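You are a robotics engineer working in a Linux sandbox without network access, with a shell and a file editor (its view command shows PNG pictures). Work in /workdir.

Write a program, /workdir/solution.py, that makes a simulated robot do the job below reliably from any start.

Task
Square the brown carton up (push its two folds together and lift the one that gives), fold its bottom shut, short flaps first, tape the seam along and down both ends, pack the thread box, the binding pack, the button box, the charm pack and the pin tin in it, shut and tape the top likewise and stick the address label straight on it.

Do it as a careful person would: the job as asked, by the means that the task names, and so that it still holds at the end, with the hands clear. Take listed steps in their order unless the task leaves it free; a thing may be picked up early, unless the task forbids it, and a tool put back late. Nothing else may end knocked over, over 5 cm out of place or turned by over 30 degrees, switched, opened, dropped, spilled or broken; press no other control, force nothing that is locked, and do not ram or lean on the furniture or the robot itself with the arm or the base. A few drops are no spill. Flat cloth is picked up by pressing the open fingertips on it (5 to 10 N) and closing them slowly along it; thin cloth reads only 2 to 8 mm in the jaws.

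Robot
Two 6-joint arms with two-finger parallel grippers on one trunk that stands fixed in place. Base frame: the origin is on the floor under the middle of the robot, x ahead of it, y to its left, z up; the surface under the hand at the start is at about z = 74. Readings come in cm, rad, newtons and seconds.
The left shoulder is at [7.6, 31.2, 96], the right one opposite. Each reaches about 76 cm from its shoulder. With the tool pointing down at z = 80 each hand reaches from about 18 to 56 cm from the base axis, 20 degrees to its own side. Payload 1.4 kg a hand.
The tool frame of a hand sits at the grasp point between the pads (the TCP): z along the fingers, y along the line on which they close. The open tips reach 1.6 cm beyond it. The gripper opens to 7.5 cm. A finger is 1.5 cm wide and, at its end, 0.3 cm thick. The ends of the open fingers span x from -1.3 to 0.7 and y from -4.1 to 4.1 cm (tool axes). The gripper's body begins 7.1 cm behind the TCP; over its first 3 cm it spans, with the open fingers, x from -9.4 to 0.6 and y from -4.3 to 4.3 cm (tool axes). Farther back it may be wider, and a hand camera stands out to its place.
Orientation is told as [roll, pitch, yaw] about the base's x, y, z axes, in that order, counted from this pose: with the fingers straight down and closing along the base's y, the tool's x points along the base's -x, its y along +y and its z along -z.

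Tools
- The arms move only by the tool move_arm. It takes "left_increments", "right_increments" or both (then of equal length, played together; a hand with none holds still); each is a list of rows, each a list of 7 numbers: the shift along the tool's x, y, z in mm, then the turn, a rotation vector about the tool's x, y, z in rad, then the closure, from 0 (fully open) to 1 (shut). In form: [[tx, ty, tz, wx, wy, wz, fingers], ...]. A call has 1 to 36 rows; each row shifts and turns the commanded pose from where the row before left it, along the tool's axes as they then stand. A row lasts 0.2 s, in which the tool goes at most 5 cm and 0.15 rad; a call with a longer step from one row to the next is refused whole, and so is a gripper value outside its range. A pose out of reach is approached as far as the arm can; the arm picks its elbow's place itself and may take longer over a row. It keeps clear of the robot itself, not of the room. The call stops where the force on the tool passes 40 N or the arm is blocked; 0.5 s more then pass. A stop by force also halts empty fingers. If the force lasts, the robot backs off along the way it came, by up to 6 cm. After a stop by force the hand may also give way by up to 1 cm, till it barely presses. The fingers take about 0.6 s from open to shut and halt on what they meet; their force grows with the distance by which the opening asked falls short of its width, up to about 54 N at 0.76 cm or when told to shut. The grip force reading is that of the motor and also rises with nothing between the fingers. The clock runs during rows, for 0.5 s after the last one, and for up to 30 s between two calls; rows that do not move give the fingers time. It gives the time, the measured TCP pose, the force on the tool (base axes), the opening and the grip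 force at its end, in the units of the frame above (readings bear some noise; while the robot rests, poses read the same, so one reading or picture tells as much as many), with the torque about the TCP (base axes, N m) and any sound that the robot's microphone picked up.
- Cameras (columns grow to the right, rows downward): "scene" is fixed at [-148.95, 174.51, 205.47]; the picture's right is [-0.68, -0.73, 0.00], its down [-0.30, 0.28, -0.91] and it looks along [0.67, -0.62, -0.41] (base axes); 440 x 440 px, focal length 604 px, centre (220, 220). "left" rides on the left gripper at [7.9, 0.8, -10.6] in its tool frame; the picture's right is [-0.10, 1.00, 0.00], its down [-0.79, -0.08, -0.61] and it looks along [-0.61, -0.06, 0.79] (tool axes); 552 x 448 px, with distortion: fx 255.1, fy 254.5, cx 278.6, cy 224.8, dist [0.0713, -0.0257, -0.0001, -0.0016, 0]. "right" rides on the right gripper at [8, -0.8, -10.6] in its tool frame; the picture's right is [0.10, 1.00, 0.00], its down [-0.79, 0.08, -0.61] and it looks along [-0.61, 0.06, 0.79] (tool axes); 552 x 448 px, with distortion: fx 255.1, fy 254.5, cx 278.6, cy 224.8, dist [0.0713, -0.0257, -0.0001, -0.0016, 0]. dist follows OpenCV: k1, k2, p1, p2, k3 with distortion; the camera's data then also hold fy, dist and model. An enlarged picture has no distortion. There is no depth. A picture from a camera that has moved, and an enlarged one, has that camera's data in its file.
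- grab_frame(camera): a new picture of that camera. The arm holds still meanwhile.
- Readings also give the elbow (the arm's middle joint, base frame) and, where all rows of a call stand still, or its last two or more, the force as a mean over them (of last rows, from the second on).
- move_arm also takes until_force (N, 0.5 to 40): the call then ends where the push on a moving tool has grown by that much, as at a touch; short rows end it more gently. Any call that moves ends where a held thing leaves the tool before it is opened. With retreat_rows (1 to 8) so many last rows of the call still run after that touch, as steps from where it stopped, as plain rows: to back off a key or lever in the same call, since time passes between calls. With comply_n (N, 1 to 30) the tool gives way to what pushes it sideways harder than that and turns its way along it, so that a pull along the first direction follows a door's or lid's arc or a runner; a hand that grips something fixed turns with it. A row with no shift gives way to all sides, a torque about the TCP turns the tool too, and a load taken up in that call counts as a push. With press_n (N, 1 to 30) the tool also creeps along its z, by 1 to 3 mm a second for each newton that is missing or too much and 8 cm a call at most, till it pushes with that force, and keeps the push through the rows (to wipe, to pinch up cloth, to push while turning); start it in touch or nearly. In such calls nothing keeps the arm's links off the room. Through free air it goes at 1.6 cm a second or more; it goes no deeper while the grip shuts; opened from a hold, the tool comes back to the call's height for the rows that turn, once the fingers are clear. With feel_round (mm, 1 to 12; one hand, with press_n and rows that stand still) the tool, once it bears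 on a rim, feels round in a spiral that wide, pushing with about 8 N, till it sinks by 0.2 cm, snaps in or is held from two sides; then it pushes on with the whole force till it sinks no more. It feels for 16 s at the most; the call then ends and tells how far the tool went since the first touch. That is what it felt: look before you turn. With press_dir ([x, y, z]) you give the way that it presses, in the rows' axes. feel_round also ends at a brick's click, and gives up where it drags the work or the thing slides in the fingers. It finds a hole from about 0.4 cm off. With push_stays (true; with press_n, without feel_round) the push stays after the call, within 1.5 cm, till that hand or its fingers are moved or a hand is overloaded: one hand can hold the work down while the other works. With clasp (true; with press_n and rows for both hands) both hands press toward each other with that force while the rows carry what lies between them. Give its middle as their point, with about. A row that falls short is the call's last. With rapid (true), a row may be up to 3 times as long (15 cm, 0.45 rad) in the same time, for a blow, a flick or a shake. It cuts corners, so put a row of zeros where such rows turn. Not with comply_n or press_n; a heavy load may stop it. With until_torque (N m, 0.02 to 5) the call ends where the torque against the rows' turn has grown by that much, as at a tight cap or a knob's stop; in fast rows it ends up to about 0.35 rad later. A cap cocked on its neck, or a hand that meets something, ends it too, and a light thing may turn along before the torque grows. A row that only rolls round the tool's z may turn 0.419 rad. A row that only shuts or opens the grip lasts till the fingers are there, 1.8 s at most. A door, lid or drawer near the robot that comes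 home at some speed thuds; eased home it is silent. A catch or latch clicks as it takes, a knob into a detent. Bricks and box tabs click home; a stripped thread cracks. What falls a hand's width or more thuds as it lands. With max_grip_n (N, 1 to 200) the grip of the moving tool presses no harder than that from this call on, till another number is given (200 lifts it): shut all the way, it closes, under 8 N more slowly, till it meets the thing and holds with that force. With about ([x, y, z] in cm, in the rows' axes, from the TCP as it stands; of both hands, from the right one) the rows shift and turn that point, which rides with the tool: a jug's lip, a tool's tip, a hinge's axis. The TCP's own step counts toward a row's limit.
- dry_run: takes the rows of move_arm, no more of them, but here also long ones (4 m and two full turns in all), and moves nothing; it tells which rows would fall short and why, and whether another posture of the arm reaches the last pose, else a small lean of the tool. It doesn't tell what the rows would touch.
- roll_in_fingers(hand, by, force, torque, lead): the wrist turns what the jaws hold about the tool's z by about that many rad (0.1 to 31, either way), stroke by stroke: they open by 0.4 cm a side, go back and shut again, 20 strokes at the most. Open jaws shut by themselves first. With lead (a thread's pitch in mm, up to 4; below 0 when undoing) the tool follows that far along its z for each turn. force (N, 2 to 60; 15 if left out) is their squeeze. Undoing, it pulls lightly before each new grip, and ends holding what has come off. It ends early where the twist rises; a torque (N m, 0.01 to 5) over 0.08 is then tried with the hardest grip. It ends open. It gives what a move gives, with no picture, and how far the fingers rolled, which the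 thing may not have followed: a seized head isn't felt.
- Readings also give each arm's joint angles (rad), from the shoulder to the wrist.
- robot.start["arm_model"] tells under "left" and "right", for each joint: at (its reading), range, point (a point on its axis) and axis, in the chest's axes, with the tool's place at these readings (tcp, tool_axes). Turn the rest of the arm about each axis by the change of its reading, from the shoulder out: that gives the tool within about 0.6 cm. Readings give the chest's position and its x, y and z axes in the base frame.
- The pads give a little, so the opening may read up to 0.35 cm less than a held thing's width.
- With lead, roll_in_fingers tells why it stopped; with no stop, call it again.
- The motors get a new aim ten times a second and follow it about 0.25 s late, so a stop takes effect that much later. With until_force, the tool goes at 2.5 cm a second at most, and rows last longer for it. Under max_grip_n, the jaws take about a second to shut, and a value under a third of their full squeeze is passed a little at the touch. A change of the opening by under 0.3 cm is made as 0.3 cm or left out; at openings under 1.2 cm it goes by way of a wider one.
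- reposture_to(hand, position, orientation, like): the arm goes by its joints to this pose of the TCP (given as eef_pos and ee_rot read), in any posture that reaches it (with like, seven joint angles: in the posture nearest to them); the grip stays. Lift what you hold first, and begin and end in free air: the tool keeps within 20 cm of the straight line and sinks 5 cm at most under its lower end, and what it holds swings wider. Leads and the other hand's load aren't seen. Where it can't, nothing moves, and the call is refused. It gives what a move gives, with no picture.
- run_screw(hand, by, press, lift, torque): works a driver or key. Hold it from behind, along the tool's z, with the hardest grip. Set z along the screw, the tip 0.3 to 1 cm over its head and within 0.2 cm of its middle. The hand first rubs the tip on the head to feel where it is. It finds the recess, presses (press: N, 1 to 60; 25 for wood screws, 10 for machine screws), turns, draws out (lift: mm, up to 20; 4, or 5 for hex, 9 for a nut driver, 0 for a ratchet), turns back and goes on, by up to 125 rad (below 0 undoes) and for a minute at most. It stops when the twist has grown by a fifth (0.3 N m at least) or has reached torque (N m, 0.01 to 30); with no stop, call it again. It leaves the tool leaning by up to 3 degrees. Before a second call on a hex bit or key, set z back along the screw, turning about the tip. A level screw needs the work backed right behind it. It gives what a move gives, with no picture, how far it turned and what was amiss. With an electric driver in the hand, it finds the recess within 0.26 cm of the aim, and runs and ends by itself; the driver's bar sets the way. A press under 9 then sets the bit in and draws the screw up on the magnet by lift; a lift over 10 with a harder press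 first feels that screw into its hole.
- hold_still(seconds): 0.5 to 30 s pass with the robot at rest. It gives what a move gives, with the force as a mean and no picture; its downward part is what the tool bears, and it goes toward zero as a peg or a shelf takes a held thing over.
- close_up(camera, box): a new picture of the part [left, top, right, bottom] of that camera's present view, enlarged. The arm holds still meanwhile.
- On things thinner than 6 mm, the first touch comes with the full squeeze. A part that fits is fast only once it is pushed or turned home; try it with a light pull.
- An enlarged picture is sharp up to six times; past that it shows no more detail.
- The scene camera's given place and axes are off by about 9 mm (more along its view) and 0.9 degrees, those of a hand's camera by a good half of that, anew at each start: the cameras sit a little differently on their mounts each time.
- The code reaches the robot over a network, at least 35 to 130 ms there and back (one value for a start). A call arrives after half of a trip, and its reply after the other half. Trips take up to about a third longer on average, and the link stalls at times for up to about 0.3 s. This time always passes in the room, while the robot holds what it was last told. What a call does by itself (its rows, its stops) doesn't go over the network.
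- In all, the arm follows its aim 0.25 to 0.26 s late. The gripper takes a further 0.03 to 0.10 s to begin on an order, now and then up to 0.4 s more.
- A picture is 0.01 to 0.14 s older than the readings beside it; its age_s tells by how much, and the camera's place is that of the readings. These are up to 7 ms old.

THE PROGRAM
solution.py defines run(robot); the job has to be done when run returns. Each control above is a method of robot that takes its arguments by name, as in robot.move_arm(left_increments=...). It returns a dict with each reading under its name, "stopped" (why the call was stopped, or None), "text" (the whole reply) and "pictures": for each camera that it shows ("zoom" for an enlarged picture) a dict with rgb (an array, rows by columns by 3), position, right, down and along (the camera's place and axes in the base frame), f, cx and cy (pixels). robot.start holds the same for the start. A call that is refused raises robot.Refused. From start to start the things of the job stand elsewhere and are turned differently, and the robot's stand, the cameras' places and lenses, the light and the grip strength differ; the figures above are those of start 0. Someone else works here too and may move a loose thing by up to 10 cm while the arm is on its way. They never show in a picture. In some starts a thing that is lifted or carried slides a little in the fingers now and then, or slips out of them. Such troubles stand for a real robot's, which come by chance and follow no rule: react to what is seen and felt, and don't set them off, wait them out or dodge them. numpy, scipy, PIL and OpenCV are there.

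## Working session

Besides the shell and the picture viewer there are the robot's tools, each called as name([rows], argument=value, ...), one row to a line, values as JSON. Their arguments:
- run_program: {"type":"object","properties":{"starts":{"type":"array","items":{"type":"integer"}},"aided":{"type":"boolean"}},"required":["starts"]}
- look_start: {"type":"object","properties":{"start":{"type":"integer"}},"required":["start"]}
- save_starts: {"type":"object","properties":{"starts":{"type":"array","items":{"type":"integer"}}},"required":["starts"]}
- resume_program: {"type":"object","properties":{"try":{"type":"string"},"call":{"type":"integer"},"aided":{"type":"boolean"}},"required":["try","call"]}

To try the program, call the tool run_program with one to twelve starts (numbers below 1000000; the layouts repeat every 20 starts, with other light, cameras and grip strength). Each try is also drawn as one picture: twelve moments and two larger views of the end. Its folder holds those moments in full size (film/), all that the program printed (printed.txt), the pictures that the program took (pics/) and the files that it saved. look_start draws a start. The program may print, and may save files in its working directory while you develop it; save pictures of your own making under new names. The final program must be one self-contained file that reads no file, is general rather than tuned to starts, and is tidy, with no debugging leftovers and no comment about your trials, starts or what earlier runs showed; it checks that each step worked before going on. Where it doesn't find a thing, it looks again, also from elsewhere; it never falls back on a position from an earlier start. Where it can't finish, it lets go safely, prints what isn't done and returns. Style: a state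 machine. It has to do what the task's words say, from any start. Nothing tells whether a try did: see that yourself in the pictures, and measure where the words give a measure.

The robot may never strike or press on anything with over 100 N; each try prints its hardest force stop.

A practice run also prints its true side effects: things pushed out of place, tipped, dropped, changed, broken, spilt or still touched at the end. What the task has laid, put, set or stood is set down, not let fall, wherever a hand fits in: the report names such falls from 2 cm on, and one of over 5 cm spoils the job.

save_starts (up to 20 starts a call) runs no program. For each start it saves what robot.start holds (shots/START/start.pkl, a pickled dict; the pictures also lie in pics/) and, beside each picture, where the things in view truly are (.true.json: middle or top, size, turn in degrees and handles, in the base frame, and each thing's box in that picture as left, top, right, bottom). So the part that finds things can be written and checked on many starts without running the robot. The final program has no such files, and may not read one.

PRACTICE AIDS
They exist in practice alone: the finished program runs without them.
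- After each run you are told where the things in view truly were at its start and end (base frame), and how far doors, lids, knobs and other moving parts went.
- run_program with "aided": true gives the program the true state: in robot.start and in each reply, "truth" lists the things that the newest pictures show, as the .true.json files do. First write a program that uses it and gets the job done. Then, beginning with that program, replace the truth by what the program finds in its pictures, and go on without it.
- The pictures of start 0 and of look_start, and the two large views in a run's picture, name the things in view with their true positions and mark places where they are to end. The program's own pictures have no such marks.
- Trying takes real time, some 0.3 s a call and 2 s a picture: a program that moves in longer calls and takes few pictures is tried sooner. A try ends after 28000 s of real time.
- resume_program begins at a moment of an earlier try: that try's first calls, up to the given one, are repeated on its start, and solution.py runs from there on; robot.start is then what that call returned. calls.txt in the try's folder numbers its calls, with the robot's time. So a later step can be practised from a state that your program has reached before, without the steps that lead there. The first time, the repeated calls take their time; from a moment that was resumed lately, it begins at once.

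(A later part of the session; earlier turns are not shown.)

```bash
cd /workdir && ls && wc -l src/* exp/* tools/* && cat exp/common.py
```

```text
exp
pics
runs
shots
solution.py
src
start0
tools
v
  104 src/10_base.py
  111 src/20_arm.py
   62 src/25_space.py
  209 src/30_view.py
  173 src/40_rig.py
   52 src/60_steps.py
  118 exp/common.py
   31 exp/core0.py
   49 exp/dev.py
   12 exp/e1.py
    9 exp/e10.py
   16 exp/e11.py
    4 exp/e12.py
   12 exp/e13.py
   14 exp/e14.py
   22 exp/e2.py
   30 exp/e3.py
   10 exp/e4.py
   17 exp/e5.py
   21 exp/e6.py
   17 exp/e7.py
   31 exp/e8.py
   12 exp/e9.py
   35 exp/fitcal.py
   41 exp/fitcal2.py
   61 exp/grid0.py
   27 exp/kin0.py
   23 exp/s1.py
   15 exp/s2.py
    9 exp/s3.py
   21 exp/s4.py
   16 exp/s5.py
    2 tools/b.sh
    7 tools/build.py
   46 tools/clear.py
   47 tools/dry.py
    5 tools/last.sh
   18 tools/lib.py
   22 tools/mont.py
   14 tools/ortho.py
 1545 total
SURVEY=[(33,28,96,0,0,0),(38,16,92,-45,5,10),(46,22,93,-70,15,-10),(45,36,89,-10,5,-20),(36,42,88,50,15,10),(30,32,90,60,25,-20),(32,20,95,10,0,-10)]
def setup(robot):
    rig=Rig(Spy(robot)); rig.scene_pic=robot.start['pictures']['scene']; views=[]
    for x,y,z,yaw,pitch,roll in SURVEY:
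        rig.move({a:pose((x,y*a.side-(8 if a.side<0 else 0),z),hand_axes(yaw*a.side,pitch,roll*a.side)) for a in rig.arms},speed=22,spin=40)
        if not DRY: views+=[rig.look(a) for a in rig.arms]
    print('cal',rig.calibration.solve(views),rig.calibration.mat,[np.degrees(a.offsets) for a in rig.arms])
    for a in rig.arms: a.goal=a.now()
    rig.things={'feeder':[block(np.eye(4),(13,12,7.6),(62,-31,77.8))],'items':[block(np.eye(4),(23,20,3.7),(47,21,75.85))],'gun':[block(np.eye(4),(30.7,12.5,5.8),(44.9,-47,76.9))]}
    return rig
def see(rig,tag,centre=None,size=24):
    shot(rig,tag,centre,size); state(rig,tag)
def brief(rig,tag,centre=None,size=24):
    shot(rig,tag,centre,size); T=things(rig); s=f'[{rig.robot.n} t={rig.robot.last["time_s"]}] {tag}:'
    for n in ('brown carton','red tape gun'):
        if n in T: s+=f' {n.split()[-1]} {T[n]["centre"]} yaw {T[n]["yaw"]} tilt {T[n]["tilt"]};'
    s+=' '+' '.join(''.join(w[0] for w in n.split()[2:])+'='+str(int(t['now'])) for n,t in sorted(T.items()) if 'now' in t)
    for a in rig.arms:
        d=a.now(); s+=f' |{a.name[0]} e{(d[:3,3]-a.goal[:3,3]).round(1)} F{a.force.round(0)} o{a.opening}'
    print(s)
def snap(rig,arm,tag):
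    if DRY: return
    v=rig.look(arm); SHOT[0]+=1; os.makedirs('h',exist_ok=True); cv2.imwrite(f'h/{SHOT[0]:02d}_{tag}.png',v.rgb[...,::-1]); return v
def zoom(rig,arm,tag,point,size):
    if DRY: return
    v=snap(rig,arm,tag); uv=v.project(np.array(point,float)); h=max(40,v.focal[0]*size/np.linalg.norm(point-v.eye)); uv=np.clip(uv,h,v.size-h)
    z=View(rig.robot.close_up(camera=arm.name,box=[int(uv[0]-h),int(uv[1]-h),int(uv[0]+h),int(uv[1]+h)])['pictures']['zoom'])
    z.camera=v.camera@inverse(v.told)@z.told
    cv2.imwrite(f'h/{SHOT[0]:02d}_{tag}_z.png',z.rgb[...,::-1]); keep(z,tag+'_z'); keep(v,tag); return z
def keep(v,tag):
    os.makedirs('k',exist_ok=True); pickle.dump({k:x for k,x in v.__dict__.items() if k!='arm'},open(f'k/{tag}.pkl','wb'))
def hands(rig): return ' '.join(f'{a.name[0]}:{a.now()[:3,3]}' for a in rig.arms)
def true_frame(rig,guess):
    """frame of the carton from the truth, with the axes nearest to the guess's"""
    if DRY: return guess
    T=things(rig); c=np.array(T['brown carton']['centre']); u=about(Z,T['brown carton']['yaw'])@X; v=np.array(T['brown carton inside']['top'])-c
    best=None
    for sg in(1,):
        uu=u*sg; vv=v-uu*(v@uu); w=np.cross(uu,vv); zt=unit(-4.5*vv-8.1*w); n=np.cross(uu,zt)
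        for A in(np.array([uu,n,np.cross(uu,n)]).T,):
            for F in(np.eye(3),np.diag([1.,-1,-1]),np.diag([-1.,-1,1]),np.diag([-1.,1,-1])):
                K=pose(c+8.175*n,A@F); d=gap(K,guess); d=d[0]+10*d[1]
                if best is None or d<best[0]: best=(d,K)
    return best[1]
def square(rig):
    L,R=rig.arms
    aL=hand_axes(0,0,-45);aR=hand_axes(0,0,0);tl=(-.1,0,1.6);tr=(-.1,0,0.6);x=39.5
    rig.move({L:[Way(tool_at((x,5,80),aL,tl),0),tool_at((x,4.3,74.2),aL,tl)],R:[Way(tool_at((x,-37.5,84),aR,tl),0),tool_at((x,-37.5,74.2),aR,tl)]})
    def at(th,f,roll=0,steep=None,tr=tr):
        t=np.radians(th);fold=np.array([x,-20.2-15.9*np.cos(t),74.4+15.9*np.sin(t)]);left=np.array([x,3.2,74.2]);d=unit(fold-left)
        dr=d if steep is None else np.array([0,-np.cos(np.radians(steep)),np.sin(np.radians(steep))])
        return {L:Way(tool_at(left,aL,tl),push=(d*(1,1,0)*f-Z*2,tl)),R:Way(tool_at(fold,hand_axes(0,min(th*.27,-roll,33),roll),tr),push=(-dr*f,tr))}
    rig.move(together([at(th,f,tr=(-.1,0,1.1)) for th,f in((2,3),(5,16),(8,20),(12,18),(20,13))]),speed=4,spin=10)
    rig.move(together([at(th,f,r) for th,f,r in((30,9,0),(45,6,-10),(60,5,-20),(75,4,-30),(90,4,-40))]+[at(97,6,-45,70)]),speed=6,spin=20)
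    rig.move({L:[shifted(L.goal,(0,5,6)),shifted(L.goal,(0,22,16))]})
    rig.move({R:[at(th,f,r,80)[R] for th,f,r in((105,6,-45),(120,5,-40),(135,4,-35))]},speed=6,spin=20); rig.robot.hold_still(seconds=6)
    rig.move({R:[at(th,f,-40,80)[R] for th,f in((120,1),(100,0),(85,0))]},speed=6,spin=20)
    rig.move({R:shifted(R.goal,(0,-5,6))})
A=(41,-9,88)
def mix(a,b,s): return np.array(a,float)+s*(np.array(b,float)-np.array(a,float))
def clasp(rig,fr,f,across,clear=0,along=34):
    return {arm:touch(fr,(arm.side*(11.85+clear-.03*f),0,0),lean_axes(fr,along*arm.side,across,-90),(-arm.side*f,0,0),0) for arm in rig.arms}
def flip(rig,a,b,foot,peak,f=7,tag='',s0=54,s1=-15):
    """a, b: level frames whose origin is the middle of the clasp at the start and the end; foot: how far the landing edge lies before b"""
    rig.go(clasp(rig,a,0,s0,2.5)); rig.things.pop('carton')
    rig.move(together([clasp(rig,a,0,s0),clasp(rig,a,f,s0)]),speed=5)
    def arc(t):
        h=b[2,3]-TABLE; t=np.radians(t); return b@pose((0,h*np.sin(t)+foot*(1-np.cos(t)),h*(np.cos(t)-1)+foot*np.sin(t)+.2))
    over=arc(20); over[2,3]=peak
    rig.move(together([clasp(rig,shifted(a,2*Z),f,s0),clasp(rig,over,f,s1+25),clasp(rig,over,f,s1)]),speed=7,spin=20,rest=2)
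    if tag: brief(rig,tag,b[:3,3],28)
    rig.move(together([clasp(rig,arc(20),f,s1),clasp(rig,arc(10),f,s1+3),clasp(rig,arc(0),f*.8,s1+6),clasp(rig,b,0,s1+6),clasp(rig,b,0,s1+8,2)]),speed=4)
def flip1(rig):
    K=true_frame(rig,pose((39.5,-8.5,82.4),np.array([Y,-Z,-X]).T)); a=level(K)@pose((0,3.4,0)); rig.things['carton']=carton_blocks(K)
    flip(rig,a,flat_pose(A[0],A[1],90.5,A[2]),8.35,94,tag='hang')
    return true_frame(rig,flat_pose(A[0],A[1],87.1,A[2]))
def carry(rig,K,to,blocks,f=12):
    rig.things['carton']=blocks; a=level(K)@pose((0,0,2)); b=flat_pose(to[0],to[1],a[2,3],to[2])
    rig.go(clasp(rig,a,0,42,2.5)); rig.things.pop('carton')
    rig.move(together([clasp(rig,*p) for p in((a,0,42,0),(a,f,42,0),(shifted(a,Z),f,42,0),(shifted(b,Z),f,42,0),(shifted(b,-.2*Z),f/2,42,0),(b,0,42,0),(b,0,42,2))]),speed=5,spin=15)
    return true_frame(rig,b@pose((0,0,-2)))
def couple(rig,K,to,blocks,z=-2):
    a=level(K); b=flat_pose(to[0],to[1],a[2,3],to[2]); sg=np.sign(wrap(heading(b)-heading(a)))
    def at(fr,clear,f=0): return {arm:touch(fr,(arm.side*(12.1+clear),arm.side*sg*5.5,z),lean_axes(fr,33*arm.side,0 if arm.side>0 else 42,-90),(-arm.side*f,0,0),0) for arm in rig.arms}
    rig.things['carton']=blocks; rig.go(at(a,2.5)); rig.things.pop('carton')
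    rig.move(together([at(a,0)]+[at(between(a,b,s),0,1.5) for s in(.25,.5,.75,1)]+[at(b,2.5)]),speed=5,spin=15)
    return true_frame(rig,b)
def flap_point(out,ang,r,off=.4):
    short=abs(out[0])>.5; hinge,half=(SHORT_HINGE,11.675) if short else (LONG_HINGE,8.175); a=np.radians(ang)
    return out*(half-r*np.sin(a)+off*np.cos(a))+Z*(hinge+r*np.cos(a)+off*np.sin(a))
def flap_force(out,ang,r,share=1):
    M=28 if abs(out[0])>.5 else 40; a=np.radians(ang)
    return -(out*np.cos(a)+Z*np.sin(a))*M/r*min(1,ang/45+.1)*share
def shorts(rig,K,log=False,hold=20):
    def at(ang,r,off=.4,share=1): return {a:touch(K,flap_point(a.side*X,ang,r,off)+3.7*Y,lean_axes(K,a.side*(32-28*ang/135),3,-90+8*a.side),flap_force(a.side*X,ang,r,share),0) for a in rig.arms}
    rig.things['carton']=carton_blocks(K); rig.go(at(0,6.3,2.5,0)); rig.things.pop('carton')
    for s in((0,6.3),(22,6.3),(45,6.3),(68,6.1),(90,5.8),(112,5.6),(135,5.5)):
        rig.move(at(*s),speed=6)
        if log and s[0] in(22,45,90,135): brief(rig,f'sh{s[0]}',K[:3,3],28)
    rig.robot.hold_still(seconds=hold)
    if log: brief(rig,'held',K[:3,3],28)
    rig.move(together([at(110,5.6,.4,.4),at(88,5.8,.4,0),at(80,5.8,3,0)]),speed=8)
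    if log: brief(rig,'shorts',K[:3,3],28)
def longs(rig,K,log=False):
    L,R=rig.arms; P={L:((32,-45,150),(36,-8,165)),R:((-3,50,-78),(-30,18,-78))}; S={L:6.5,R:0}
    def at(ang,r,off=.4,share=1):
        sh=ang/90; return {a:touch(K,flap_point(-a.side*Y,ang,r,off)+(6.5+sh**2*(S[a]-6.5))*X,lean_axes(K,*mix(*P[a],sh)),flap_force(-a.side*Y,ang,r,share),0) for a in rig.arms}
    rig.things['carton']=carton_blocks(K,85); rig.go(at(0,6.3,2,0)); rig.things.pop('carton')
    for s in((0,6.3),(22,6.3),(45,6.3),(68,6),(92,5.2)):
        rig.move(at(*s),speed=6)
        if log and s[0] in(45,68,92): brief(rig,f'lo{s[0]}',K[:3,3],28)
    rig.robot.hold_still(seconds=5)
    if log: brief(rig,'held',K[:3,3],28)
    ax=lean_axes(K,36,-8,175)
    rig.move({L:[touch(K,(6.5,-3+k*3,LID+k*.4),ax,(0,0,-8),5.7*k) for k in(.2,.4,.6,.8,1)]+[touch(K,(6.5,0,LID),lean_axes(K,40,0,180),(0,0,-18),5.7)]},speed=2.5)
    if log: brief(rig,'straddle',K[:3,3],28)
    rig.move({R:[at(90,5.2,.4,0)[R],at(90,5.2,4,0)[R]]})
    if log: brief(rig,'longs',K[:3,3],28)
```

```bash
cd /workdir && cat src/10_base.py src/20_arm.py src/25_space.py
```

```text
"""Squares up a flat carton, tapes its bottom, packs it, tapes its top and labels it.

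Lengths are in cm, forces in N, angles in degrees where a name says so and else in rad.
Poses are 4 x 4 matrices in the base frame.
"""
from functools import lru_cache

import cv2
import numpy as np
from scipy import ndimage
from scipy.optimize import least_squares
from scipy.spatial.distance import cdist
from scipy.spatial.transform import Rotation

TABLE = 74.0                       # height of the mat
SQUARE = 2.54                      # side of a square of the mat's grid
X, Y, Z = np.eye(3)
DOWN = np.diag([-1.0, 1.0, -1.0])  # tool axes with the fingers straight down
JAW = 7.5                          # widest opening
TIP = 1.6                          # how far the fingertips reach beyond the TCP


class Trouble(Exception):
    """A step did not come out as it should."""


# ---------------------------------------------------------------- geometry

def unit(v):
    v = np.asarray(v, float)
    return v / np.linalg.norm(v, axis=-1, keepdims=True)


def turn(vector):
    """Rotation matrix of a rotation vector."""
    return cv2.Rodrigues(np.asarray(vector, float))[0]


def turn_vector(matrix):
    return Rotation.from_matrix(matrix).as_rotvec()


def about(axis, degrees):
    return turn(np.asarray(axis, float) * np.radians(degrees))


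def pose(position=(0, 0, 0), axes=np.eye(3)):
    matrix = np.eye(4)
    matrix[:3, :3] = axes
    matrix[:3, 3] = position
    return matrix


def inverse(matrix):
    return pose(-matrix[:3, :3].T @ matrix[:3, 3], matrix[:3, :3].T)


def apply(matrix, points):
    return np.asarray(points, float) @ matrix[:3, :3].T + matrix[:3, 3]


def shifted(matrix, offset):
    return pose(matrix[:3, 3] + offset, matrix[:3, :3])


def between(a, b, share):
    """The pose that lies the given share of the way from a to b."""
    rotation = a[:3, :3] @ turn(share * turn_vector(a[:3, :3].T @ b[:3, :3]))
    return pose(a[:3, 3] + share * (b[:3, 3] - a[:3, 3]), rotation)


def gap(a, b):
    """Distance and angle between two poses."""
    return (np.linalg.norm(a[:3, 3] - b[:3, 3]),
            np.linalg.norm(turn_vector(a[:3, :3].T @ b[:3, :3])))


def flat_pose(x, y, z, yaw):
    return pose((x, y, z), about(Z, yaw))


def heading(matrix):
    """Direction of a pose's x axis in degrees."""
    return np.degrees(np.arctan2(matrix[1, 0], matrix[0, 0]))


def wrap(value, period=360.0):
    return (value + period / 2) % period - period / 2


def hand_axes(yaw=0.0, pitch=0.0, roll=0.0):
    """Fingers down, leant to the left by roll and forward by pitch, then turned by yaw."""
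    return about(Z, yaw) @ about(Y, -pitch) @ about(X, roll) @ DOWN


def tool_at(point, axes, tool_point=(0, 0, 0)):
    """The tool pose that brings a point of the tool to a point of the room."""
    return pose(np.asarray(point, float) - axes @ np.asarray(tool_point, float), axes)


def nearest_rotation(matrix):
    u, _, vt = np.linalg.svd(matrix)
    return u @ vt


# ---------------------------------------------------------------- one arm

JOINTS = [0, 1, 3, 4, 5, 6]                                 # the readings that are real joints
STIFFNESS = np.array([80.0, 80.0, 80.0, 10.0, 10.0, 10.0])  # of the motors, N m / rad
FLEX = np.radians([0.0, 0.05, 0.1, 0.35, 0.5, 0.0])         # bending that no reading shows, per N m
LINK_MASS = np.array([0.3, 1.3, 0.9, 0.4, 0.4, 0.65])
UPPER_ARM, FOREARM, FOREARM_KINK, WRIST = 26.4, 25.22, 0.2402, 7.39
WRIST_TO_TCP = np.array([4.4, 0.0, 16.66])


class Arm:
    """Kinematics of one arm, with the errors of its joint readings and of its camera's mount."""

    def __init__(self, name, start):
        model = start["arm_model"][name]
        chest = np.array(start["chest position"], float)
        self.name = name
        self.side = 1 if name == "left" else -1
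        self.home_angles = np.array(model["at"])[JOINTS]
        self.limits = np.array(model["range"])[JOINTS]
        self.points = np.array(model["point"])[JOINTS] + chest
        self.axes = unit(np.array(model["axis"])[JOINTS])
        self.home = pose(np.array(model["tcp"]) + chest, nearest_rotation(np.array(model["tool_axes"]).T))
        self.base = np.array([*self.points[0, :2], self.points[1, 2]])
        self.offsets = np.zeros(6)
        self.mount = np.zeros(6)
        self.load = None               # weight (N) and centre (tool frame) of what the hand carries
        self.cargo = np.zeros((0, 4))  # spheres that cover it
        self.take(start)
        self.command = self.read
        self.goal = self.now()
        self.closure = float(np.clip(1 - self.opening / JAW, 0, 1))

    def take(self, reply):
        name = self.name
        self.angles = np.array(reply[name + "_joint angles"])[JOINTS]
        axes = Rotation.from_euler("xyz", reply[name + "_ee_rot"]).as_matrix() @ DOWN
        self.read = pose(reply[name + "_eef_pos"], axes)
        self.opening = reply[name + "_opening"]
        self.force = np.array(reply.get(name + "_mean force", reply[name + "_wrist_force"]))

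    def chain(self, angles):
        """Tool pose, and a point and the direction of each joint's axis."""
        moved = np.eye(4)
        points, axes = [], []
        for point, axis, change in zip(self.points, self.axes, angles - self.home_angles):
            points.append(apply(moved, point))
            axes.append(moved[:3, :3] @ axis)
            rotation = turn(axis * change)
            moved = moved @ pose(point - rotation @ point, rotation)
        return moved @ self.home, np.array(points), np.array(axes)

    def solve(self, tool):
        """Joint angles for a tool pose, and their least distance from a limit (below 0: out of reach)."""
        wrist = apply(tool, -WRIST_TO_TCP) - self.base
        azimuth = np.arctan2(wrist[1], wrist[0])
        axes = turn(-azimuth * Z) @ tool[:3, :3]
        lean = np.arcsin(np.clip(axes[1, 2], -1, 1))
        dip = wrap(np.arctan2(axes[0, 2], axes[2, 2]) - 2.4, 2 * np.pi) + 2.4
        out = np.hypot(wrist[0], wrist[1]) - 2.0 - WRIST * np.sin(dip)
        up = wrist[2] - WRIST * np.cos(dip)
        cosine = (out ** 2 + up ** 2 - UPPER_ARM ** 2 - FOREARM ** 2) / (2 * UPPER_ARM * FOREARM)
        bend = np.arccos(np.clip(cosine, -1, 1))
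        shoulder = np.arctan2(out, up) - np.arctan2(FOREARM * np.sin(bend), UPPER_ARM + FOREARM * np.cos(bend))
        elbow = bend + FOREARM_KINK
        rest = (turn((dip - np.pi) * Y) @ turn(lean * X) @ DOWN).T @ axes
        angles = np.array([-self.side * azimuth, shoulder, elbow, dip - shoulder - elbow,
                           np.pi / 2 + self.side * lean, -self.side * np.arctan2(rest[1, 0], rest[0, 0])])
        room = min(np.min(angles - self.limits[:, 0]), np.min(self.limits[:, 1] - angles), 1 - cosine)
        return angles, room

    @staticmethod
    def torques(points, axes, at, force):
        return np.einsum("ij,ij->i", axes, np.cross(at - points, force)) / 100

    def load_torques(self, tool, points, axes):
        if self.load is None:
            return np.zeros(6)
        weight, centre = self.load
        return self.torques(points, axes, apply(tool, centre), -weight * Z)

    def sag(self, tool, points, axes):
        """How far each joint bends under the arm's own weight and its load."""
        centres = [points[0], points[1:3].mean(0), points[2:4].mean(0), points[4], points[5],
                   apply(tool, (-4, 0, -8))]
        total = self.load_torques(tool, points, axes)
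        for link, (mass, centre) in enumerate(zip(LINK_MASS, centres)):
            total[:link + 1] += self.torques(points, axes, centre, -9.81 * mass * Z)[:link + 1]
        return FLEX * total

    def changed(self, tool, angles, change):
        """The tool pose after a small change of the joint angles."""
        return self.chain(angles + change)[0] @ inverse(self.chain(angles)[0]) @ tool

    def now(self):
        """Where the tool truly is."""
        return self.changed(self.read, self.angles, self.offsets + self.sag(*self.chain(self.angles)))

    def aim(self, tool, push=None):
        """The command under which the tool rests at a pose while it pushes with (force, tool point)."""
        angles, _ = self.solve(tool)
        reached, points, axes = self.chain(angles)
        torques = -self.load_torques(reached, points, axes)
        change = -self.offsets - self.sag(reached, points, axes)
        if push is not None:
            pushing = self.torques(points, axes, apply(reached, push[1]), push[0])
            torques = torques + pushing
            change = change + FLEX * pushing
        return self.changed(tool, angles, change + torques / STIFFNESS)



# ---------------------------------------------------------------- room to move

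def beads(start, end, radius, count):
    """A row of spheres (x, y, z, radius)."""
    return np.c_[np.linspace(start, end, count), np.full(count, radius)]


def carried(matrix, spheres):
    return np.c_[apply(matrix, spheres[:, :3]), spheres[:, 3]]


def block(frame, size, centre=(0, 0, 0)):
    """A box: its pose and half its size."""
    return frame @ pose(centre), np.asarray(size, float) / 2


@lru_cache(maxsize=None)
def hand_spheres(side, opening):
    rows = [beads((-4.4, 0, -12), (-4.4, 0, -17), 3.3, 3), beads((-1, 0, -13), (6, 0.6 * side, -11), 0.6, 3),
            [(8, 0.8 * side, -10.6, 1.8)]]
    rows += [beads((-7.6, y, -8.4), (-1.0, y, -8.4), 1.6, 3) for y in (-2.8, 0, 2.8)]
    for up, front, thickness in ((0.3, -0.9, 0.3), (1.5, -2.1, 0.6), (3, -3.4, 0.9), (5, -5.4, 1.4), (7, -9.4, 1.8)):
        for sign in (-1, 1):
            y = sign * (opening / 2 + thickness - 0.3)
            rows.append(beads((0.3, y, TIP - up), (front + 0.3, y, TIP - up), 0.3, 2 + int(-front / 2.5)))
    return np.vstack(rows)


def body(arm, tool, opening):
    """Spheres that cover an arm and what it carries, or None where it cannot take the pose."""
    angles, room = arm.solve(tool)
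    if room < 0.02:
        return None
    outward = turn(-arm.side * angles[0] * Z) @ X
    dip = angles[1:4].sum()
    ahead, back = outward * np.sin(dip) + Z * np.cos(dip), Z * np.sin(dip) - outward * np.cos(dip)
    elbow = arm.base + 2 * outward + UPPER_ARM * (outward * np.sin(angles[1]) + Z * np.cos(angles[1]))
    knuckle = apply(tool, -WRIST_TO_TCP)
    wrist = knuckle - WRIST * ahead
    hand = np.vstack([hand_spheres(arm.side, round(opening, 1)), arm.cargo])
    return np.vstack([carried(tool, hand), beads(knuckle + 4 * back, knuckle + 6.5 * back, 3.2, 2),
                      beads(wrist, wrist + 4 * back + 3 * ahead, 3.4, 2), beads(elbow, wrist, 3.6, 7),
                      beads(elbow, (elbow + arm.base) / 2, 4.0, 4)])


def distance_to_blocks(spheres, blocks):
    frames, halves = np.array([b[0] for b in blocks]), np.array([b[1] for b in blocks])
    beyond = np.abs((spheres[None, :, :3] - frames[:, None, :3, 3]) @ frames[:, :3, :3]) - halves[:, None]
    outside = np.linalg.norm(np.maximum(beyond, 0), axis=2) + np.minimum(beyond.max(2), 0)
    return (outside - spheres[:, 3]).min()


def distance_between(a, b):
    return (cdist(a[:, :3], b[:, :3]) - a[:, 3:] - b[:, 3]).min()


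FURNITURE = [block(np.eye(4), (80, 200, 20), (63, 0, TABLE - 10)),              # table
             block(np.eye(4), (25, 76, 9), (1.5, 0, 87.5)),                     # plate that bears the arms
             block(np.eye(4), (10, 10, 80), (0, 0, 130)),                       # mast
             block(pose((66, 0, TABLE), about(Y, 20)), (20, 44, 34), (10, 0, 17))]  # instruction board
```

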